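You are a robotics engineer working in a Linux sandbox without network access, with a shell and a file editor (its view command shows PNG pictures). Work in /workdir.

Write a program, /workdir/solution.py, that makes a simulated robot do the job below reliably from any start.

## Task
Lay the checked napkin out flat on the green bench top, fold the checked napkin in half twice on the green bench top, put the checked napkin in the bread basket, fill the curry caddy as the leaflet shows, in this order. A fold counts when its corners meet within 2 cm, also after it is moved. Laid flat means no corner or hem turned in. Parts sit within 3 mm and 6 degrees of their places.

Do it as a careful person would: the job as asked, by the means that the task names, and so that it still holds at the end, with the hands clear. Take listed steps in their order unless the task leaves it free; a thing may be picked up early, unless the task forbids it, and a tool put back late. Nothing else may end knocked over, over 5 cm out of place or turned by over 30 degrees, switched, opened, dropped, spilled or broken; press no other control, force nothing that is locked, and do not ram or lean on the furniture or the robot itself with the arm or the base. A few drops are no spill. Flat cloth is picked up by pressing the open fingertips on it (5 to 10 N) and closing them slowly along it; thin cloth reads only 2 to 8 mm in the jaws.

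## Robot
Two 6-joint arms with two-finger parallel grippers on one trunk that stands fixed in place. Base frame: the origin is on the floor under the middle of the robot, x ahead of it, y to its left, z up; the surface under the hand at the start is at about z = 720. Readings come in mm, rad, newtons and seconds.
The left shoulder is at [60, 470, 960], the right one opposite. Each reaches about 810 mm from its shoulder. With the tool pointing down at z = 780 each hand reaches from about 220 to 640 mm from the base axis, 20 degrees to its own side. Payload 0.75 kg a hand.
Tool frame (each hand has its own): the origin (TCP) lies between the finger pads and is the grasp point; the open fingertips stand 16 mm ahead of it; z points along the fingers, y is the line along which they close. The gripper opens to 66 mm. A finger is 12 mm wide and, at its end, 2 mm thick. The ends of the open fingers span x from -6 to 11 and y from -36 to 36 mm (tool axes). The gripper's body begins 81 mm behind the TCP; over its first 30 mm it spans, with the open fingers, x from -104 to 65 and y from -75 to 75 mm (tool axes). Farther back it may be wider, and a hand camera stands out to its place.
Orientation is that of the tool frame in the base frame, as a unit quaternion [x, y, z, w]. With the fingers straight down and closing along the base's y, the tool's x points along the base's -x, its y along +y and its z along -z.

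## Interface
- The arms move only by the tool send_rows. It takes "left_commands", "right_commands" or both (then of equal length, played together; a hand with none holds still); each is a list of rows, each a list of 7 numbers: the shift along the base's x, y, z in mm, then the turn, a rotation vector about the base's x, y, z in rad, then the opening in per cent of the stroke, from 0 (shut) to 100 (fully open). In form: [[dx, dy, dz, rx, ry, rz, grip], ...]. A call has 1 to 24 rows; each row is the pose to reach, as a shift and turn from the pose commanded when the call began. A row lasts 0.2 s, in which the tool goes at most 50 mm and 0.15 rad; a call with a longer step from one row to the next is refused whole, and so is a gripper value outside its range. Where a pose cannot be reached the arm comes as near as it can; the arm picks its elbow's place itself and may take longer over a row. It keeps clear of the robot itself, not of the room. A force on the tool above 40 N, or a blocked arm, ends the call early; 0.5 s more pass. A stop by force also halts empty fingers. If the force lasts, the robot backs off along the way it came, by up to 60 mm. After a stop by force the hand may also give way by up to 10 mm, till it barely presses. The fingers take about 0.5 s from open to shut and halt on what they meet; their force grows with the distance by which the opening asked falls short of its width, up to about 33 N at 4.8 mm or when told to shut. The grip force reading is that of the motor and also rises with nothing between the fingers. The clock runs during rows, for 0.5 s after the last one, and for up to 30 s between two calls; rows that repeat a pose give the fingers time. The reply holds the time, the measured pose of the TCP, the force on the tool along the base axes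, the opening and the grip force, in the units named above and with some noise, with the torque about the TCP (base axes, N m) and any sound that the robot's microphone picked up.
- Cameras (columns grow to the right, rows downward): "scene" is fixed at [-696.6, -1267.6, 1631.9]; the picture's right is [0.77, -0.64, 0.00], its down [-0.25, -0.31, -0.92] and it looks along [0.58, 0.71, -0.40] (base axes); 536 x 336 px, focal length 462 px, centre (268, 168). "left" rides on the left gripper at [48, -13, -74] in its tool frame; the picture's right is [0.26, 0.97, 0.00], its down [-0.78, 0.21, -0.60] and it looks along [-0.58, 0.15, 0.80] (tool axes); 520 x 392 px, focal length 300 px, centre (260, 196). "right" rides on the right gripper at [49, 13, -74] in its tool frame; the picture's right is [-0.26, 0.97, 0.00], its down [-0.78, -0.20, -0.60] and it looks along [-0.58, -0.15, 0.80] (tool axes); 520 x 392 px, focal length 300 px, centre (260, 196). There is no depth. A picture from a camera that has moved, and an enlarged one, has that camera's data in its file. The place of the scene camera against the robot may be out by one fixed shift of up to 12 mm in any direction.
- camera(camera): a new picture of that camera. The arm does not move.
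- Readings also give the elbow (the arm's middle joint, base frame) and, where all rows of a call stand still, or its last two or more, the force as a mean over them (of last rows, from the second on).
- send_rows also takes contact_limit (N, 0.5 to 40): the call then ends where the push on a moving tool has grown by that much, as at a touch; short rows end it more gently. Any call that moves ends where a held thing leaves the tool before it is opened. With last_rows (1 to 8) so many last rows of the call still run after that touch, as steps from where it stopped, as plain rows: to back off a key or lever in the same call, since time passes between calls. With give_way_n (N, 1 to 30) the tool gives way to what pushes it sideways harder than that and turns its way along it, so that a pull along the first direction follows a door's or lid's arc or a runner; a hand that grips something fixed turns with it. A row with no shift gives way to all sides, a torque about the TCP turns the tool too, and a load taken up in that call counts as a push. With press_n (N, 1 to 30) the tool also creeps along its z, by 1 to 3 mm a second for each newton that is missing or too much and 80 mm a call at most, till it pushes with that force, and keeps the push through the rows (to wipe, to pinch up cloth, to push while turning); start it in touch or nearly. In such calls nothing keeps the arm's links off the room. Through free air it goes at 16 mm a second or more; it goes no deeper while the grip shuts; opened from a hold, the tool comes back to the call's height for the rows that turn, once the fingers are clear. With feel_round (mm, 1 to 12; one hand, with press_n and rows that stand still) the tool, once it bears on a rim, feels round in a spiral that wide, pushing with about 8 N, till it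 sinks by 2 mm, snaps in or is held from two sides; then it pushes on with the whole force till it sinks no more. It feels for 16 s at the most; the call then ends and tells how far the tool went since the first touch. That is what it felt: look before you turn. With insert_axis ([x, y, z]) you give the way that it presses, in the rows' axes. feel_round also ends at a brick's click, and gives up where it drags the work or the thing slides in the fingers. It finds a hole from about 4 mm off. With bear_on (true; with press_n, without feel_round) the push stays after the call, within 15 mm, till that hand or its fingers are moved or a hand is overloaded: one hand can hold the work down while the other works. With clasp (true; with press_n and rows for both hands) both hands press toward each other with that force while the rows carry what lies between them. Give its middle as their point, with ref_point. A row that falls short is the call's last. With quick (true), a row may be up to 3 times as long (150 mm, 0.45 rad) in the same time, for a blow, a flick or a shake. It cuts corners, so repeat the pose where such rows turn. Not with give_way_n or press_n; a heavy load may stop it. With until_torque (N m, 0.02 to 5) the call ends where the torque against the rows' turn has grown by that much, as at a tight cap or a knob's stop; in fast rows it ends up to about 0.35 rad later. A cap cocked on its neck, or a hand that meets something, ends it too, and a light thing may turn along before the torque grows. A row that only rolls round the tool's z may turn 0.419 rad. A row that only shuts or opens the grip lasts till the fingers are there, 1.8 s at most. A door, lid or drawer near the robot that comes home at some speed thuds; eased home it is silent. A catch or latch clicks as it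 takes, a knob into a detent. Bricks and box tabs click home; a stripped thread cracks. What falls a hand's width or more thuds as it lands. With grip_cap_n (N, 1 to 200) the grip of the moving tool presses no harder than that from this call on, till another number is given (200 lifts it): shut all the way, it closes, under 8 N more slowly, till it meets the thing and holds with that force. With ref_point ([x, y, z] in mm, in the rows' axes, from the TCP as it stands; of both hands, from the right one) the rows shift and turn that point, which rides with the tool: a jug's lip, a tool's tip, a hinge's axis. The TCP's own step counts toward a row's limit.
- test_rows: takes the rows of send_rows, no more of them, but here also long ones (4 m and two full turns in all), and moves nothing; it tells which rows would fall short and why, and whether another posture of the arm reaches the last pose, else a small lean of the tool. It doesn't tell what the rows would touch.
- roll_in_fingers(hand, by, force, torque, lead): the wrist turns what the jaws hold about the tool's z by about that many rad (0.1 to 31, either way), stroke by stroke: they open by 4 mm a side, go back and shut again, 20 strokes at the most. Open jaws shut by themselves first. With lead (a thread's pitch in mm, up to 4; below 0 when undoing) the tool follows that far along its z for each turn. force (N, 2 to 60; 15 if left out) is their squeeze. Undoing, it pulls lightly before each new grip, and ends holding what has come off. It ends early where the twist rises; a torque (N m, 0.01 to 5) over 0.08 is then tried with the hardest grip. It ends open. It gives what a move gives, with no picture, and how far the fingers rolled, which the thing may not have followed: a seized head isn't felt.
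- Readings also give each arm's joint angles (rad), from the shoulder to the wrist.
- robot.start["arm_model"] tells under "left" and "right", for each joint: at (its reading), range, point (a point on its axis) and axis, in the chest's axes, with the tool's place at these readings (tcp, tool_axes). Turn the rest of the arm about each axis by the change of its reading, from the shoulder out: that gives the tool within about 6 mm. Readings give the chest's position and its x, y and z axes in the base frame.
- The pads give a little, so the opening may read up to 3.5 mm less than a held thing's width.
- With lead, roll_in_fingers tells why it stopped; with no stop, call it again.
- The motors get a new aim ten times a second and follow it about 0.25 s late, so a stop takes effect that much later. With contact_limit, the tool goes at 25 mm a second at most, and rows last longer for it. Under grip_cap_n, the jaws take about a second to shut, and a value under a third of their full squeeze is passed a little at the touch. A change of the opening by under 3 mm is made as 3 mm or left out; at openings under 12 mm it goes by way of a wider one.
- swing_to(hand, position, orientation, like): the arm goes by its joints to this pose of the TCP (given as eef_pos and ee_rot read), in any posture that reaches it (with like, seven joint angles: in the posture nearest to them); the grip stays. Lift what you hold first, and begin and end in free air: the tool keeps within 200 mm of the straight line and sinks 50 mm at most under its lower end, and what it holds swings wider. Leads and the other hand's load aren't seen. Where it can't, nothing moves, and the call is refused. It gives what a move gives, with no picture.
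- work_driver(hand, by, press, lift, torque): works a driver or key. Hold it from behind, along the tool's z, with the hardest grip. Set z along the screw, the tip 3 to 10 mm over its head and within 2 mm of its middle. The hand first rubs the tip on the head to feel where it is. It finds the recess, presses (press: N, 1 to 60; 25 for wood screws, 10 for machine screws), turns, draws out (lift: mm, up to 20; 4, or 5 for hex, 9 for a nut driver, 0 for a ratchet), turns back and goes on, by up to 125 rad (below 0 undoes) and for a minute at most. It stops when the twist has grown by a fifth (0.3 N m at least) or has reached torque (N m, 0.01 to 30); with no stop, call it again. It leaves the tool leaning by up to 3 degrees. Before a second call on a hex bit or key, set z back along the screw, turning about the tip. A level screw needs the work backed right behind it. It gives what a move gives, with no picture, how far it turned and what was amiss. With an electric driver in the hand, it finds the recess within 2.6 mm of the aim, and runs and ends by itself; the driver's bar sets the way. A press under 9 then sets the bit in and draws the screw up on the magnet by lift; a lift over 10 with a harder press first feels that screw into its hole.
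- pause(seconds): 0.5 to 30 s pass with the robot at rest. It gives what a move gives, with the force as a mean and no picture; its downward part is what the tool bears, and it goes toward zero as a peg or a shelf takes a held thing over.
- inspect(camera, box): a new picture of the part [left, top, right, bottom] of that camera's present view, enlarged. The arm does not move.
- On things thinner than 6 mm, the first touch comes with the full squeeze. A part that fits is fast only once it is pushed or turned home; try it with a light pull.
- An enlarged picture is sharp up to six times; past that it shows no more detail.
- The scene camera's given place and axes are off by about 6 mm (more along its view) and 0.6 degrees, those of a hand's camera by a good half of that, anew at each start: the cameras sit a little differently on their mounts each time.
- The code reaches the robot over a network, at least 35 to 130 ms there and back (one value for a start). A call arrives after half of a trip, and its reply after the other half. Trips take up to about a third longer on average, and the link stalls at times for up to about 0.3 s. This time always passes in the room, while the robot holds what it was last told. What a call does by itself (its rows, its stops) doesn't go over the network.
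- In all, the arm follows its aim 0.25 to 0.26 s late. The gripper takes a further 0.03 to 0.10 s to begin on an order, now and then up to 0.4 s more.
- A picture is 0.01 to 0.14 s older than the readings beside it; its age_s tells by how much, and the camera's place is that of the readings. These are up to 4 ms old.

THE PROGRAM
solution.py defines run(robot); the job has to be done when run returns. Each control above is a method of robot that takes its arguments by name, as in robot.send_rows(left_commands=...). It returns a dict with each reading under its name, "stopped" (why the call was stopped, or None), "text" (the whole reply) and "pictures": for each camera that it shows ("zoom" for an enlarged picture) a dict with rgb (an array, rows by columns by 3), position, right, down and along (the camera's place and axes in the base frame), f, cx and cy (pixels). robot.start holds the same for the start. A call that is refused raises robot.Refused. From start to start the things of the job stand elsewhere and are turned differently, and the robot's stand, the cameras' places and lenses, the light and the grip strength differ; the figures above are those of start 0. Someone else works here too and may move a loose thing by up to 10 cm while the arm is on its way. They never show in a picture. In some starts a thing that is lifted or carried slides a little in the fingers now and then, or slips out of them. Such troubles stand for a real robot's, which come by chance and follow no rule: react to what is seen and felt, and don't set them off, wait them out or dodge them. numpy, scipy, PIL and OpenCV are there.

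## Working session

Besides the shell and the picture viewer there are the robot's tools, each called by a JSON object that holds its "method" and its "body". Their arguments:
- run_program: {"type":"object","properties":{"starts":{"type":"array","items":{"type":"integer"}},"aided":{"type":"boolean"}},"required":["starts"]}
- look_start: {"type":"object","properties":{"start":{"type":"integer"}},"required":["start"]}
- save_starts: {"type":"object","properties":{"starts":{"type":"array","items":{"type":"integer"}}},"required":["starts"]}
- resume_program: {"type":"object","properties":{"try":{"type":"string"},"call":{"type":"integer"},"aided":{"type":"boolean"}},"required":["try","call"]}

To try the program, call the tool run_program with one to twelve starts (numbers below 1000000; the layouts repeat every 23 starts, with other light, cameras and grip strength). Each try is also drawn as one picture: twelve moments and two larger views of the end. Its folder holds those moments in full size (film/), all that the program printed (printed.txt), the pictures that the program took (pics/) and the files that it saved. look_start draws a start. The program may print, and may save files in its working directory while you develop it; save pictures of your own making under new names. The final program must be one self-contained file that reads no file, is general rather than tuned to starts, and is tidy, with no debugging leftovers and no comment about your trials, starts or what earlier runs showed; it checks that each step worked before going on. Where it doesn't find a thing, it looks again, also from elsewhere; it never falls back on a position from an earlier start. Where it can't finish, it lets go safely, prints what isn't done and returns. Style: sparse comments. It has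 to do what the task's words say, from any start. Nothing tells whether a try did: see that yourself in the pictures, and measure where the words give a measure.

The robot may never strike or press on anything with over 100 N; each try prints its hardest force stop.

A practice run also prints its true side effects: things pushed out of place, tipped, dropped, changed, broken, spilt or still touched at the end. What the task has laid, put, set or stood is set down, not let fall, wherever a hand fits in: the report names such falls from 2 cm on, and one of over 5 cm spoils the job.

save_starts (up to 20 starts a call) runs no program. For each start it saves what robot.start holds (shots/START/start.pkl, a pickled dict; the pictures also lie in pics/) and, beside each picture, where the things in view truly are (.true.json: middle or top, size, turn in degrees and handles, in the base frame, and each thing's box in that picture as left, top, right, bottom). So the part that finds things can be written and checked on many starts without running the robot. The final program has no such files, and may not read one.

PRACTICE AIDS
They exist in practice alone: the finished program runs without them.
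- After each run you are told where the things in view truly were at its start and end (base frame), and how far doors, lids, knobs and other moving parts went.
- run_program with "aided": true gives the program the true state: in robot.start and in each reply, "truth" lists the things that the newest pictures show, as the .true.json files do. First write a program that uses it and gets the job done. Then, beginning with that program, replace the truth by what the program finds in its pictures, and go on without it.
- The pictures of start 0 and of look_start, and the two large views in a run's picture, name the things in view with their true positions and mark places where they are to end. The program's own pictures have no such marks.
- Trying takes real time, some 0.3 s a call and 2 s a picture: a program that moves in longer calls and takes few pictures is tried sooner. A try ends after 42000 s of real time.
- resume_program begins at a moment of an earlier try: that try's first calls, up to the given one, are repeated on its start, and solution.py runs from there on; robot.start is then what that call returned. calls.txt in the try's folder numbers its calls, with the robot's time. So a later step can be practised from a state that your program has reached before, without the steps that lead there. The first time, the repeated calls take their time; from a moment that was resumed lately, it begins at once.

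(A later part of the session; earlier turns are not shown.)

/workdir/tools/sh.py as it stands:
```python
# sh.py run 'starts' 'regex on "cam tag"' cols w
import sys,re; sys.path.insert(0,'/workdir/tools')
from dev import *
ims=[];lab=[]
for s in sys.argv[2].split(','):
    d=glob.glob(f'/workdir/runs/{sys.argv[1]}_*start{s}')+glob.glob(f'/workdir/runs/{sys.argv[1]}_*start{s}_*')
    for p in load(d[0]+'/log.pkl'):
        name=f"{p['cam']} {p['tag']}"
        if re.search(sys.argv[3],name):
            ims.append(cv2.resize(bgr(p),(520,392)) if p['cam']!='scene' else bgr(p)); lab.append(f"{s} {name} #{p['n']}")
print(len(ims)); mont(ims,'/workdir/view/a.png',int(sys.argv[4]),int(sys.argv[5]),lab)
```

```bash
cd /workdir; cut -c1-230 runs/028_start8/log.txt; python3 tools/sh.py 028 '8' '.' 6 325
```

```text
 look #0-6 t=66 () -> Cloth(0.97)
NAP look #6 [[572, -135, 6], [261, -122, 1], [259, 207, 1], [577, 185, 19]] 0.95 top 19.0 sides [311, 329, 319, 320] diag 463 440
     seen [[265, -119], [575, -137], [591, 187], [267, 209]] box [337.5 338.8] gaps [24.9 11.8 10.4  6.3]
  weave_shift #10-10 t=72 (_ [427.3 163.5] 0.01) -> [-1.1 -0.4]
  weave_shift #11-11 t=72 (_ [428.7 -76.5] 0.01) -> [-1.2 -5.6]
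    touch l [428.2 161.8   3.7] F[ 0.6 -1.4 11.7] o60.1 r [426.6 -79.6   0.7] F[ 4.2  3.6 11.1] o59.6
     spots {left:([427.3 163.5] 0.01) right:([428.7 -76.5] 0.01)} leans {left:-0.00 right:-0.00} floor {left:2.44 right:-0.33}
    up l [424.4 165.7  36.7] F[ 2.9 -2.5 -2.3] o2.0 r [422.  -84.6  30.7] F[ 1.1  0.2 -2.6] o1.7
NAP up #18 [[541, -142, 6], [277, -112, 1], [294, 209, 17], [548, 185, 20]] 0.79 top 52.0 sides [265, 321, 255, 327] diag 429 402
NAP hang2 #21 [[561, -58, 48], [516, -42, 28], [387, 254, 66], [426, 231, 40]] 0.13 top 195.0 sides [51, 325, 52, 319] diag 357 287
 look #25-30 t=103 () -> Cloth(0.52)
NAP look #30 [[560, -54, 5], [549, -18, 1], [338, 222, 34], [382, 221, 21]] 0.52 top 34.0 sides [37, 321, 45, 327] diag 355 292
     seen [[246, 152], [428, -138], [566, -54], [388, 228]] box [181.1 355.8] gaps [16.4 11.9 10.4 26.3]
BASE 30
  weave_shift #33-33 t=107 (_ [449.4  73.5] -1.01) -> [ 0.1 -1.5]
  weave_shift #34-34 t=107 (_ [364.6  20.5] -1.01) -> [2.9 1.6]
    touch l [447.2  70.5   4.6] F[ 0.8 -0.4 11.7] o59.6 r [368.7  23.3   5.1] F[ 2.1  3.8 11.3] o60.1
     spots {left:([449.4  73.5] -1.01) right:([364.6  20.5] -1.01)} leans {left:0.35 right:0.40} floor {left:0.70 right:1.38}
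    up l [443.1  72.2  33.6] F[ 0.3 -0.8 -3. ] o2.4 r [369.6  20.4  36.4] F[ 1.5  3.  -2.3] o6.2
NAP up #41 [[547, -21, 6], [535, 1, 1], [349, 203, 12], [396, 196, 14]] 0.43 top 62.0 sides [25, 274, 47, 264] diag 299 239
NAP high #44 [[535, -2, 5], [521, 26, 1], [377, 181, 1], [426, 169, 14]] 0.35 top 112.0 sides [31, 211, 52, 202] diag 241 172
TEST 14 6 [57.3 52.2 55.4 67.4]
NAP hang2 #46 [[513, 174, 42], [497, 167, 52], [464, 128, 14], [472, 180, 65]] 0.11 top 211.0 sides [20, 63, 73, 47] diag 72 31
 look #50-54 t=138 () -> Cloth(0.27)
NAP look #54 [[463, 198, 3], [444, 190, 1], [426, 156, 1], [397, 190, 1]] 0.26 top 41.0 sides [20, 38, 44, 66] diag 56 47
     seen [[292, 195], [311, 26], [482, 43], [467, 202]] box [180.  185.1] gaps [ 7.9 14.2 12.3 15.4]
BASE2 54
 find #54-56 t=140 () -> [ 391. -242.   -0.]
  find #56-58 t=142 () -> [ 391.4 -242.8   -0. ]
  find #64-67 t=157 () -> [ 372.3 -116.    -0. ]
 slide #56-67 t=157 ([ 370. -115.    0.] Cloth(0.27)) -> None
BASE3 67
    touch l [340.  158.5   4.7] F[ 1.9 -2.  14.7] o60.2 r [345.2  60.2   5.4] F[ 2.5  4.  13. ] o59.4
     spots {left:([334.7 162.3] 0.08) right:([342.8  62.6] 0.08)} leans {left:0.35 right:0.40} floor {left:1.56 right:1.56}
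    up l [361.9 161.6  37.6] F[-0.6  0.4 -3.7] o7.8 r [372.5  61.4  34.8] F[-0.5  0.3 -3.2] o4.3
NAP up #75 [[456, 204, 5], [441, 198, 1], [445, 162, 1], [393, 190, 1]] 0.2 top 73.0 sides [16, 36, 59, 64] diag 43 48
    touch l [354.7 -63.1   7.3] F[ 1.5 -2.7  5.6] o7.8 r [ 357.4 -165.6    9.6] F[-0.5 -0.9 10.9] o4.3
 stow #67-82 t=185 (Cloth(0.27)) -> None
 find #85-87 t=191 () -> [ 371.7 -116.1   -0. ]
NAP end #87 [[456, -39, 5], [431, -89, 5], [403, -128, 4], [388, -68, 4]] 0.23 top 39.0 sides [55, 48, 61, 73] diag 103 47
END t=191 real 1294
25
```

View /workdir/view/a.png

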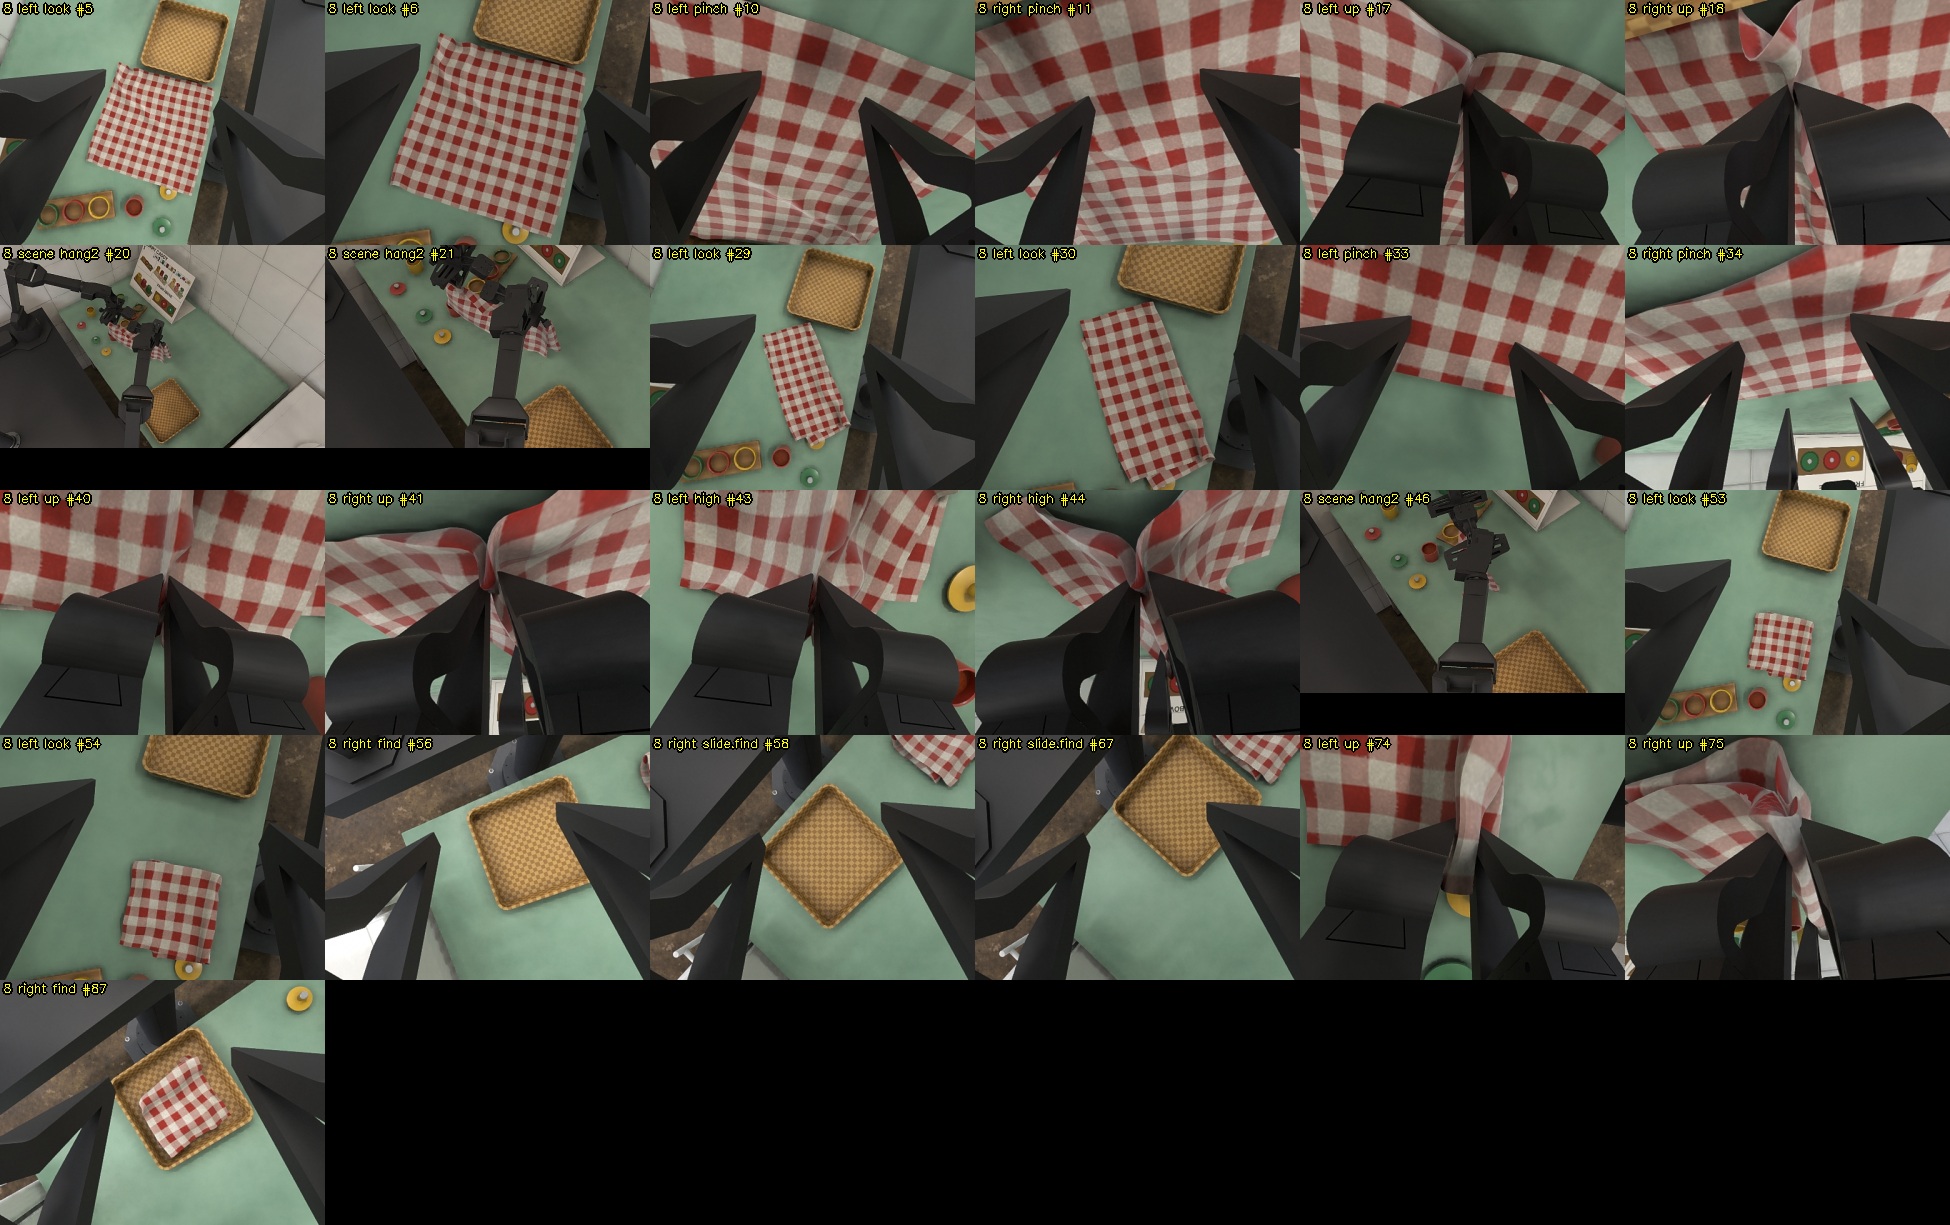

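```bash
cd /workdir && wc -l src/* exp/* && cat src/h_napkin.py
```

```text
   132 src/a_geom.py
   370 src/b_view.py
   219 src/c_rig.py
   148 src/core0.py
   113 src/d_bench.py
   113 src/e_cloth.py
   221 src/f_parts.py
    79 src/g_basket.py
   330 src/h_napkin.py
    28 src/z_main.py
   102 exp/common.py
     0 exp/counter
    18 exp/e1.py
    26 exp/e2.py
    21 exp/e3.py
    63 exp/e4.py
   117 exp/e5.py
    38 exp/e6.py
    13 exp/e7.py
    15 exp/e8.py
    15 exp/e9.py
   125 exp/lib5.py
     8 exp/m1.py
     7 exp/t1.py
    18 exp/t2.py
    27 exp/t3.py
    36 exp/t4.py
    15 exp/t5.py
    36 exp/t6.py
    24 exp/t7.py
    15 exp/t8.py
    98 exp/trace.py
  2590 total


# ---------------------------------------------------------------- holding the napkin

# how much cloth stands in the jaws on each side of a pinch
RIDGE = 21.0
NARROW = 100.0
LEANS = sorted(np.arange(-0.3, 0.56, 0.05), key=abs)


class Slipped(Exception):
    pass


def side_by_side(middle, facing, gap):
    return {h: (middle - SIDE[h] * perp(heading(facing)) * gap / 2, facing) for h in HANDS}


def handy(h, tip, r, spare=0.0):
    """Whether a pose is in reach without turning the wrist over, with the hand's body off the bench."""
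    return (can_reach(h, tip, r, spare) and abs(joints_at(h, tip, r)[3]) < 1.6
            and hand_balls(h, tip, r)[:9, 2].min() > BENCH + 42)


class Hold:
    """One hand or both, set to pinch at their spots (xy, facing) and from then on moved as one.

    The jaws close along `facing`. Tilt swings the tips that way, lean swings them toward the other hand,
    and a hand that is `turned` has its camera on the inner side."""

    def __init__(self, rig, spots, turned=()):
        self.rig, self.spots, self.turned = rig, spots, turned
        self.hands = list(spots)
        self.floor = {h: 0.0 for h in spots}
        self.leans = self.leans_for(spots)
        first, last = spots[self.hands[0]], spots[self.hands[-1]]
        self.middle, self.gap = (first[0] + last[0]) / 2, norm(first[0] - last[0])
        self.facing = angle(-perp(first[0] - last[0])) if self.gap else first[1]

    def pose(self, h, xy, facing, height, lean, tilt=0.0):
        inward = SIDE[h] * math.pi / 2
        r = rz(facing) @ ry(-tilt) @ tool(inward + math.pi * (h in self.turned), lean, inward)
        return above(xy, height + self.floor[h] + 7 * abs(math.sin(lean))), r

    def leans_for(self, spots):
        """The least leans at which the hands reach these spots and stay clear of each other."""
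        def fits(h, lean):
            return all(handy(h, *self.pose(h, *spots[h], z, lean), 0.05) for z in (0, 70))

        leans = {h: next((a for a in LEANS if fits(h, a)), None) for h in spots}
        if None in leans.values():
            return None
        while len(spots) == 2 and hands_apart(*[self.pose(h, *spots[h], 0, leans[h]) for h in HANDS]) < 20:
            free = [h for h in HANDS if leans[h] < 0.53 - 0.1 * (h in self.turned) and fits(h, leans[h] + 0.05)]
            if not free:
                return None
            leans[min(free, key=leans.get)] += 0.05
        return leans

    def poses(self, middle, height, facing=0.0, tilt=0.0):
        """The hands' poses at a stop, tilted or leant otherwise where they would not reach it."""
        changes = sorted(itertools.product(np.arange(-0.8, 0.81, 0.05), np.arange(0, 0.6, 0.1)),
                         key=lambda c: abs(c[0] - tilt) + 2 * c[1])
        spots, out = side_by_side(middle, facing, self.gap), {}
        for h, lean in self.leans.items():
            poses = (self.pose(h, *spots[h], height, lean + more, a) for a, more in [(tilt, 0)] + changes)
            out[h] = next((p for p in poses if handy(h, *p, 0.03)), self.pose(h, *spots[h], height, lean))
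        return out

    def check(self):
        if min(self.rig.opening(h) for h in self.hands) < 0.7:
            raise Slipped

    def carry(self, *stops, **options):
        """Goes through stops of (middle, height, facing, tilt)."""
        poses = [self.poses(*stop) for stop in stops]
        arrived = self.rig.move({h: [p[h] for p in poses] for h in self.hands}, **options)
        self.check()
        return arrived

    def span(self):
        return norm(self.rig.pose("left")[0] - self.rig.pose("right")[0])

    def stretch(self, stop, most):
        """Draws the hands apart till the cloth between them is taut."""
        self.gap += 8
        self.carry(stop)
        if self.span() > self.gap - 6 and self.gap < most:
            self.gap = most
            self.carry(stop, step=5, contact_limit=5)
        self.gap = self.span() - 4

    def approach(self, cloth=None):
        """Brings the open fingertips down to their spots; on a flat cloth they aim by its checks."""
        rig, spots = self.rig, dict(self.spots)

        def at(h, height, apart=0.0):
            xy, facing = spots[h]
            return (*self.pose(h, xy + unit(xy - self.middle) * apart, facing, height, self.leans[h]), PINCH)

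        ready = {h: at(h, 110, 45) if can_reach(h, *at(h, 110, 45)[:2]) else at(h, 90) for h in spots}
        if not rig.swing(ready):
            rig.home()
            rig.swing(ready)
        rig.move({h: [at(h, 60), at(h, 35)] for h in spots})
        if cloth:
            spots = {h: (xy + cloth.weave_shift(rig.look(h), xy, facing), facing) for h, (xy, facing) in spots.items()}
            rig.move({h: [at(h, 26)] for h in spots})
        rig.move({h: [at(h, z) for z in (17, 8, 4)] for h in spots})

    def pinch(self, cloth=None, press=12, toward=0, rows=4):
        """Presses the fingertips on the cloth, closes them slowly and lifts it a little.

        With toward = 1 or -1 the finger on that side stays where it is and the other one comes to it."""
        rig = self.rig
        self.approach(cloth)
        rig.press(self.hands, press)
        closing = {h: [[*(heading(facing) * toward * (PINCH - w) / 2), 0, 0, 0, 0, w * 100 / STROKE]
                       for w in (*np.linspace(PINCH, 14, rows + 1)[1:], 0)] for h, (_, facing) in self.spots.items()}
        if not rig.send(closing, press_n=press, grip_cap_n=200, **DOWN):
            rig.set_grip({h: 0 for h in self.hands}, press_n=press, **DOWN)
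        for h in self.hands:
            self.floor[h] = np.clip(rig.pose(h)[0][2] - self.pose(h, *self.spots[h], 1, self.leans[h])[0][2], -7, 7)
        self.middle = self.middle + heading(self.facing) * toward * PINCH / 2
        rig.lift(self.hands, 42)
        self.check()

    def lay_edge(self, end, facing, way, floor=0.0, draw=15.0, tilt=0.45, back=8.0):
        """Sets down the edge that the hands draw along `way`, and opens them on it, which lays the ridge out.

        They go back a little as they sink, so that the rim below the jaws is not turned under."""
        rig, ahead = self.rig, way * heading(facing)
        self.carry(*[(end + ahead * d, floor + z, facing, way * tilt * share) for d, z, share in
                     ((-26, 34, 1), (-22, 25, 1), (-22 - back / 2, 15, 1), (-22 - back, 6, 1), (-12, 5, 0.5), (0, 4, 0))], step=14)
        rig.press(self.hands, 6)
        steps = [(w / 2 + draw * t, w) for w, t in ((14, 0), (26, 0.1), (38, 0.2), (48, 0.4), (48, 0.7), (48, 1))]
        rig.send({h: [[*(ahead * d), 0, 0, 0, 0, w * 100 / STROKE] for d, w in steps] for h in self.hands}, press_n=6, **DOWN)
        rig.lift(self.hands, 95)

    def lay_fold(self, end, facing):
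        """Lays down the halves that hang from the jaws, drawing their fold toward the robot, and lets go."""
        rig, ahead = self.rig, heading(facing)
        self.carry((end + ahead * 152, 162, facing, 0.1), step=26)
        self.carry(*[(end + ahead * d, z, facing, tilt) for d, z, tilt in
                     ((146, 146, 0.15), (115, 120, 0.2), (70, 78, 0.3), (22, 32, 0.35), (0, 12, 0.4))], step=20)
        rig.set_grip({h: 22 for h in self.hands})
        away = self.poses(end - ahead * 12, 38, facing, 0.3), self.poses(end, 105, facing)
        rig.move({h: [p[h] for p in away] for h in self.hands}, step=22)


# ---------------------------------------------------------------- the napkin's part of the job

class Napkin:
    def __init__(self, rig, bench, parts, basket):
        self.rig, self.bench, self.parts, self.basket = rig, bench, parts, basket
        self.work = bench.work
        self.chance = np.random.default_rng(0)
        self.laid_toward = 0

    def look(self, xy=None):
        """Sees the napkin from above, from more than one place if a finger hides part of it."""
        rig, bench = self.rig, self.bench
        xy = self.work if xy is None else xy
        rig.rise(HANDS, 100)
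        rig.part()
        views, cloth = [], None
        for shift in ((0, 0), (0, 200), (0, -150), (-120, 0)):
            aim = xy + shift if cloth is None or not cloth.found else cloth.middle + 0.6 * (cloth.hidden - cloth.middle)
            goals = {"left": viewpoint("left", aim, 560, (1.6, 1.3), 0.85), "right": HOME["right"]}
            if not rig.swing(goals):
                rig.swing(goals, quick=False)
            whole = rig.look("left")
            bench.note(whole)
            views += [rig.look("left", [70, 65, 410, 321]), whole]
            cloth = Cloth(views, bench)
            if cloth.found and cloth.hidden is None:
                break
        if not cloth.found:
            raise Failed("the napkin was not found")
        bench.cloth = cloth
        return cloth

    def drop(self):
        """Lowers whatever cloth the hands still hold and lets it go."""
        rig = self.rig
        holding = [h for h in HANDS if rig.grip[h] < 10 and rig.opening(h) > 0.7]
        if holding:
            poses = {h: rig.pose(h) for h in HANDS}
            rig.move({h: [(above(p, 12 if h in holding else max(p[2] - BENCH - 400, 60)), r)]
                      for h, (p, r) in poses.items() if rig.grip[h] < 10}, step=30)
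        rig.set_grip({h: max(rig.grip[h], 45) for h in HANDS})

    # ------------------------------------------------------------ making room

    def in_the_way(self, cloth):
        parts = self.bench.parts
        return [k for k in LOOSE if k in parts and
                (box_distance(parts[k], np.r_[self.work, 0], NAPKIN / 2) < 65 or cloth.distance(parts[k]) < 45)]

    def pull(self, cloth, goal):
        """Draws the napkin along the bench by its middle."""
        xy = GRID.reshape(-1, 2)[np.argmax(np.minimum(cloth.depth, 50) - 0.1 * np.linalg.norm(GRID - goal, axis=2))]
        goal = xy + goal - cloth.middle
        h = "left" if xy[1] + goal[1] > 0 else "right"
        hold = Hold(self.rig, {h: (xy, bearing(h, xy) - SIDE[h] * math.pi / 2)})
        if not hold.leans:
            raise Failed("the napkin is out of reach")
        try:
            hold.pinch()
            hold.carry((goal, 35, hold.facing), step=25)
        except Slipped:
            pass
        self.drop()

    def make_room(self, cloth):
        """Clears the work place of pots and lids, first drawing the napkin off any that it touches or hides."""
        parts = self.bench.parts
        for turn in range(5):
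            missing = [k for k in LOOSE if k not in parts]
            touching = [parts[k] for k in LOOSE if k in parts and cloth.distance(parts[k]) < 33]
            if (missing or touching) and turn < 2:
                away = unit(cloth.middle - np.mean(touching, 0)) if touching else vec(0.4, -0.9)
                self.pull(cloth, np.clip(cloth.middle + 90 * away, self.work - 60, self.work + 60))
            elif self.in_the_way(cloth):
                self.rig.home(["right"])
                for key in self.in_the_way(cloth):
                    self.parts.move_aside(key)
            else:
                break
            cloth = self.look()
        return cloth

    # ------------------------------------------------------------ laying it flat

    def has_headroom(self, hold):
        return all(self.bench.headroom(h, *hold.pose(h, *spot, 0, hold.leans[h])) > 8 for h, spot in hold.spots.items())

    def hem_hold(self, cloth, whim):
        """A hold to lift the napkin by, far apart on one hem with little cloth outside it, and that hem's side."""
        edge, inward, flat, hem = cloth.holds()
        spot = edge + HEM_INSET * inward
        i, j = [k.ravel() for k in np.indices((len(edge),) * 2)]
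        line = spot[i] - spot[j]
        gap = np.linalg.norm(line, axis=1)
        keep = (gap > 115) & (gap < 330) & (line[:, 1] > -0.4 * gap)
        i, j, gap, ahead = i[keep], j[keep], gap[keep], line[keep, ::-1] * vec(1, -1) / gap[keep, None]
        square = [(inward[k] * ahead).sum(1) for k in (i, j)]
        keep = (square[0] * square[1] > 0) & (np.minimum(abs(square[0]), abs(square[1])) > 0.45)
        i, j, gap, ahead, out = i[keep], j[keep], gap[keep], ahead[keep], -np.sign(square[0][keep])
        points = cloth.points[::1 + len(cloth.points) // 250]
        outside = ((points @ ahead.T - (spot[i] * ahead).sum(1)) * out > HEM_INSET + 6).mean(0)
        worth = (0.3 + hem + 0.2 * flat) * np.exp(whim * np.cos(np.arctan2(*inward.T) + self.chance.uniform(0, 7)))
        score = gap ** 1.5 * np.sqrt(worth[i] * worth[j] * abs(square[0] * square[1])[keep]) * (1 - 3 * outside)
        score *= 1 - 0.35 * (ahead[:, 0] * out * self.laid_toward > 0.7)
        failed = set()
        for k in np.argsort(-score):
            spots = {h: (spot[n], angle(-inward[n] * out[k])) for h, n in zip(HANDS, (i[k], j[k]))}
            tried = [("left", i[k], out[k]), ("right", j[k], out[k]), (i[k] // 3, j[k] // 3)]
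            if score[k] < 0 or len(failed) > 400:
                break
            if failed.intersection(tried):
                continue
            alone = [t for t in tried[:2] if not Hold(self.rig, {t[0]: spots[t[0]]}).leans]
            hold = None if alone else Hold(self.rig, spots)
            if hold and hold.leans and self.has_headroom(hold):
                return hold, out[k]
            failed.update(alone or tried[2:])
        return None

    def spread(self, hold, way):
        """Lifts the napkin by a hem, lets it hang taut and lays it down ahead (way 1) or toward the robot."""
        hold.pinch()
        hang = vec(350, self.work[1])
        hold.carry(*[(hold.middle + (hang - hold.middle) * t, z, hold.facing * (1 - t))
                     for t, z in ((0.12, 85), (0.35, 150), (0.7, 240), (0.9, 300), (1, 330))], step=36)
        hold.stretch((hang, 330), 330)
        ahead = vec(way, 0)
        end = vec(max(self.work[0], 412) if way > 0 else self.work[0], self.work[1]) + ahead * 88
        hold.leans = hold.leans_for(side_by_side(end + ahead * 42 if way > 0 else hang, 0.0, hold.gap)) or hold.leans
        first = end - ahead * (min(265.0, end[0] - 222) if way > 0 else 265.0)
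        hold.carry((first, 305), step=32)
        hold.carry((first + ahead * 14, 268), (first + ahead * 60, 222, 0, 0.1 * way), (end - ahead * 75, 70, 0, 0.35 * way), step=26)
        hold.lay_edge(end, 0.0, way)
        self.laid_toward = way

    def unfold(self, cloth, turn):
        if self.in_the_way(cloth):
            cloth = self.make_room(cloth)
        plan = self.hem_hold(cloth, min(0.08 * turn, 0.5))
        if plan:
            self.spread(*plan)
        else:
            self.pull(cloth, self.work)

    # ------------------------------------------------------------ folding

    def fold(self, hold, place, turn):
        """Lifts a pinched middle line, so that the halves hang together, and lays them down turned."""
        end = place - 58 * heading(turn)
        hold.carry((hold.middle, 110, hold.facing), (hold.middle, 175, hold.facing),
                   *[(hold.middle + (end + 152 * heading(turn) - hold.middle) * t, 175, hold.facing + (turn - hold.facing) * t)
                     for t in (0.25, 0.5, 0.75)], step=24, turn=0.09)
        hold.lay_fold(end, turn)

    def first_fold(self, cloth):
        hold = Hold(self.rig, side_by_side(cloth.corners().mean(0), wrap(cloth.turn(), math.pi / 2), 240))
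        hold.pinch(cloth)
        self.fold(hold, vec(395, 60), 0.6)

    def second_fold(self, cloth):
        facing = wrap(cloth.turn(), math.pi)
        hold = Hold(self.rig, side_by_side(cloth.corners().mean(0), facing, NARROW), ["left"])
        hold.pinch(cloth, press=25, rows=8)
        self.fold(hold, vec(385, 110), 0.0)

    def stow(self, cloth):
        """Takes the folded napkin near its second fold and lays it in the basket."""
        facing = wrap(cloth.turn(), math.pi / 2)
        ahead, middle = heading(facing), cloth.corners().mean(0)
        spot = middle + ahead * (((cloth.outline - middle) @ ahead).min() + HEM_INSET)
        hold = Hold(self.rig, side_by_side(spot, facing, NARROW), ["left"])
        hold.pinch(press=18, toward=1, rows=6)
        hold.carry((hold.middle + 25 * ahead, 85, facing), (hold.middle + 70 * ahead, 130, facing),
                   (hold.middle + 70 * ahead, 165, facing), step=22)
        centre, facing = self.bench.basket[:2], wrap(self.bench.basket[2], math.pi / 2)
        ahead = heading(facing)
        end = centre - 16 * ahead
        hold.carry((end + 92 * ahead, 165, facing), step=24)
        hold.carry(*[(end + d * ahead, z, facing, -tilt) for d, z, tilt in ((92, 118, 0), (86, 104, 0.1), (58, 70, 0.2))], step=16)
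        hold.lay_edge(end, facing, -1, floor=6, draw=4, tilt=0.3)
```

```bash
cd /workdir && cat src/c_rig.py src/z_main.py
```

```text
# ---------------------------------------------------------------- moving the hands

STROKE = 66.0
DOWN = {"insert_axis": [0, 0, -1]}
STAND_FRONT, STAND_TOP = 172.0, 885.0
HOME = {"left": (vec(340, 380, 900), tool(-0.4), STROKE), "right": (vec(340, -360, 900), tool(0.4), STROKE)}
# how far each joint trails its aim through friction
TRAIL = np.radians([0.33, 0.38, 0.25, 0.3, 0.2, 0.2])
STIFFNESS = vec(218, 218, 218, 115, 115, 115)


class Rig:
    """Moves the fingertips to true poses. A pose is (tip, rotation); openings are in mm."""

    def __init__(self, robot):
        self.robot = robot
        self.read = robot.start
        self.arms = {h: Arm(h) for h in HANDS}
        self.grip = {h: self.opening(h) for h in HANDS}
        self.way = {h: np.zeros(6) for h in HANDS}
        self.braced = {h: np.zeros(6) for h in HANDS}
        self.tint = {h: None for h in HANDS}

    def joints(self, h):
        r = Rotation.from_quat(self.read[h + "_ee_rot"]).as_matrix()
        return ik(h, np.asarray(self.read[h + "_eef_pos"], float), r)

    def pose(self, h):
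        p, r = self.arms[h].true(self.joints(h))
        return p + TIP * r[:, 2], r

    def opening(self, h):
        return self.read[h + "_opening"]

    def look(self, h, box=None):
        reply = self.robot.camera(camera=h) if box is None else self.robot.inspect(camera=h, box=box)
        view = View(self.arms[h], next(iter(reply["pictures"].values())), self.tint[h])
        if box is None:
            self.tint[h] = view.tint
        return view

    def send(self, rows, **options):
        self.read = self.robot.send_rows(**{h + "_commands": r for h, r in rows.items()}, **options)
        for h, r in rows.items():
            self.grip[h] = r[-1][6] * STROKE / 100
        return not self.read["stopped"] and "out of reach" not in self.read["text"]

    def set_grip(self, openings, rows=1, **options):
        """Opens or shuts the hands in place, evenly over so many rows."""
        return self.send({h: [[0.0] * 6 + [float(g)] for g in np.linspace(self.grip[h], to, rows + 1)[1:] * 100 / STROKE]
                          for h, to in openings.items()}, **options)

    def follow(self, paths, **options):
        """Plays a list of (tip, rotation, opening) for each hand, one a row."""
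        pace = 3.0 if options.get("quick") else 1.0
        while any(paths.values()):
            # a call's rows are turns from its first pose, so they must stay under half a turn
            count = min(next((i for i, p in enumerate(path[:24]) if norm(rotvec(p[1] @ path[0][1].T)) > 2.4), 24)
                        for path in paths.values())
            rows = {}
            for h, path in paths.items():
                q = self.joints(h)
                start = chain(h, q + TRAIL * self.way[h])
                rows[h] = []
                last = np.zeros(6)
                for tip, r, opening in path[:count]:
                    to = self.arms[h].reading_for(tip, r)
                    self.way[h] = np.clip(self.way[h] + (to - q) / 0.001, -1, 1)
                    q = to
                    aim = chain(h, q + TRAIL * self.way[h])
                    step = np.r_[aim[2] - start[2], rotvec(aim[5] @ start[5].T)] - last
                    last = last + step / max(1.0, norm(step[:3]) / 49.5 / pace, norm(step[3:]) / 0.148 / pace)
                    rows[h].append([*map(float, last), float(np.clip(opening * 100 / STROKE, 0, 100))])
            if not self.send(rows, **options):
                return False
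            paths = {h: path[count:] for h, path in paths.items()}
        return True

    def swing(self, goals, quick=True):
        """Takes the hands through free air by their joints, easing in and out."""
        ends = {h: (joints_at(h, *self.pose(h)), joints_at(h, *g[:2])) for h, g in goals.items()}
        share = np.linspace(0, 1, 9)
        speed = 0.0
        for h, (a, b) in ends.items():
            poses = [chain(h, a + (b - a) * t) for t in share]
            speed = max(speed, *[8 * max(norm(p[2] - q[2]) / 44, norm(rotvec(p[5] @ q[5].T)) / 0.13)
                                 for p, q in zip(poses, poses[1:])])
        steps = np.r_[0.5, np.ones(int(speed / (2.4 if quick else 1.0))), 0.5, 0.15]
        share = np.cumsum(steps) / steps.sum()
        paths = {h: [(*pose_at(h, a + (b - a) * t), (*goals[h], self.grip[h])[2]) for t in share]
                 for h, (a, b) in ends.items()}
        return self.follow(paths, quick=True)

    def move(self, goals, step=44.0, turn=0.13, **options):
        """Takes each hand through its list of poses; a third item is the opening to reach."""
        paths = {h: [] for h in goals}
        at = {h: (*self.pose(h), self.grip[h]) for h in goals}
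        for leg in zip(*goals.values()):
            to = {h: (*g, at[h][2])[:3] for h, g in zip(goals, leg)}
            spin = {h: rotvec(to[h][1] @ at[h][1].T) for h in goals}
            count = math.ceil(max(max((norm(to[h][0] - at[h][0] - TIP * (to[h][1] - at[h][1])[:, 2])) / step,
                                      norm(spin[h]) / turn, 0.1) for h in goals))
            for h in goals:
                (p0, r0, g0), (p1, _, g1) = at[h], to[h]
                paths[h] += [(p0 + (p1 - p0) * t, rot(spin[h] * t) @ r0, g0 + (g1 - g0) * t)
                             for t in np.arange(1, count + 1) / count]
            at = to
        return self.follow(paths, **options)

    def go(self, h, *poses, **options):
        return self.move({h: poses}, **options)

    def settle(self, h, tip, r, within):
        """Goes to a pose and corrects what the soft joints leave over."""
        for _ in range(3):
            if not self.go(h, (tip, r)):
                return False
            if norm(self.pose(h)[0] - tip) < within:
                break
        return True

    def glide(self, h, tip, r, heights):
        """Comes down to a pose at a slant, in ever shorter steps, so that no joint has to turn back."""
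        slant = rz(bearing(h, tip)) @ vec(-0.35, 0.3, 1)
        for height in heights:
            self.go(h, (tip + height * slant, r))

    def touch(self, hands, force, rows=6):
        """Lowers the fingertips till they press with that force."""
        self.set_grip({h: self.grip[h] for h in hands}, rows, press_n=force, **DOWN)

    def press(self, hands, force):
        """Presses straight down on both fingertips; the aim is turned against the way the soft joints give."""
        rows = {}
        for h in hands:
            q = self.joints(h)
            now = chain(h, q)
            lever = vec(*[chain(h, q + step)[2][2] - now[2][2] for step in np.eye(6) * 0.001])
            aim = chain(h, q - force * lever / STIFFNESS)
            self.braced[h] = brace = np.r_[aim[2] - now[2], rotvec(aim[5] @ now[5].T)]
            rows[h] = [[*(brace * t * vec(1, 1, 0, 1, 1, 1)), self.grip[h] * 100 / STROKE] for t in (0, 0.15, 0.4, 0.6, 0.8, 1)]
        self.send(rows, press_n=force, **DOWN)

    def lift(self, hands, height):
        """Ends a press and goes straight up."""
        before = {h: self.joints(h) for h in hands}
        self.send({h: [[*(vec(0, 0, height * up, 0, 0, 0) - self.braced[h] * t), self.grip[h] * 100 / STROKE]
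                       for t, up in ((0.6, 0), (1, 0.2), (1, 0.6), (1, 1))] for h in hands})
        for h in hands:
            self.way[h] = np.clip((self.joints(h) - before[h]) / 0.001, -1, 1)

    def home(self, hands=HANDS):
        self.rise(HANDS, 125)
        self.part()
        away = {h: HOME[h] for h in hands if norm(self.pose(h)[0] - HOME[h][0]) > 30}
        if away:
            self.swing(away)

    def part(self):
        """Takes the hands away from each other, so that they can swing freely."""
        poses = {h: self.pose(h) for h in HANDS}
        if hands_apart(*poses.values()) < 60:
            self.move({h: [(p + 70 * unit(shoulder(h) - p), r)] for h, (p, r) in poses.items()})

    def rise(self, hands, height):
        poses = {h: self.pose(h) for h in hands}
        low = {h: [(above(p, height), r)] for h, (p, r) in poses.items() if p[2] < BENCH + height - 25}
        if low:
            self.move(low)


# balls that cover a hand: place from the fingertips in tool axes, and radius
BALLS = np.array([[x, y, -120, 30] for x in (-76, -20, 37) for y in (-47, 0, 47)]
                 + [[3, y, z, 22] for y in (-18, 18) for z in (-30, -70)] + [[0, 0, -170, 55], [0, 0, -220, 55]], float)


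def joints_at(h, tip, r):
    return ik(h, tip - TIP * r[:, 2], r)


def pose_at(h, q):
    c = chain(h, q)
    return c[2] + TIP * c[5][:, 2], c[5]


def hand_balls(h, tip, r):
    elbow, wrist = chain(h, joints_at(h, tip, r))[:2]
    forearm = [[*(wrist + (elbow - wrist) * t), 45] for t in (0.25, 0.5, 0.75, 1)]
    return np.vstack([np.c_[tip + BALLS[:, :3] @ r.T, BALLS[:, 3]], forearm])


def hands_apart(left, right):
    a, b = hand_balls("left", *left[:2]), hand_balls("right", *right[:2])
    return float((np.linalg.norm(a[:, None, :3] - b[:, :3], axis=2) - a[:, 3:] - b[:, 3]).min())


def can_reach(h, tip, r, spare=0.0):
    """Whether the joints allow the pose and the hand stays off the robot's own stand."""
    balls = tip + BALLS[:, :3] @ r.T
    off_stand = np.maximum(balls[:, 0] - STAND_FRONT, balls[:, 2] - STAND_TOP) > BALLS[:, 3]
    return bool(off_stand.all()) and reachable(h, tip - TIP * r[:, 2], r, spare)


def viewpoint(h, xy, height, yaws=None, elbow=0.0):
    """A pose from which the camera sees xy between the fingers, as nearly from above as it can."""
    shift, turn = nominal_mount(h)
    ray = turn @ unit(vec(0.07 * SIDE[h], 0, 1))
    toward = bearing(h, xy)
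    for back in np.arange(0, 1.3, 0.08):
        eye = above(xy - heading(toward) * back * height, height)
        for yaw in toward - SIDE[h] * vec(0.6, 1.2, 1.8) if yaws is None else yaws:
            axis = np.cross(tool(yaw) @ ray, unit(above(xy) - eye))
            r = rot(unit(axis) * math.asin(norm(axis))) @ tool(yaw)
            tip = eye - r @ shift + TIP * r[:, 2]
            if can_reach(h, tip, r) and joints_at(h, tip, r)[2] > elbow:
                return tip, r, STROKE
    raise Failed("a place on the bench is out of the cameras' reach")


# ---------------------------------------------------------------- the job

# fingertips and attitude of each hand for the first look round
SURVEY = ((((300, 450, 1085), 0, -0.35), ((300, -220, 1085), 0.5, -0.15)),
          (((400, 480, 1005), 0.9, -0.3), ((335, 25, 1065), 1.2, 0.45)),
          (((300, 330, 1045), -0.5, -0.25), ((280, -40, 965), 0.6, 0.1)),
          (((280, 440, 1135), -0.2, -0.2), ((276, -138, 1195), 1.73, 0.2, 0.06)),
          (((275, 190, 1190), -0.09, 0.31, -1.93), ((350, -300, 1085), 0.9, -0.3)),
          (((388, 75, 1230), 1.24, 0.92, -1.62), ((330, -330, 985), 0.2, -0.3)))


def survey(rig):
    """Looks over the bench with both hands and fits the arms to the pictures."""
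    views = [rig.look(h) for h in HANDS]
    for shift in ((0, 0, 0), (30, 50, -40), (20, -50, -60)):
        for stop in SURVEY:
            rig.swing({h: (vec(*s[0]) + shift, tool(*s[1:]), STROKE) for h, s in zip(HANDS, stop)})
            views += [rig.look(h) for h in HANDS]
        parts, basket = calibrate(rig.arms, views)
        if basket is not None and all(("ring", c) in parts for c in COLOURS):
            return Bench(views, parts, basket)
    raise Failed("the basket or the caddy was not found")


def run(robot):
    rig = Rig(robot)
```

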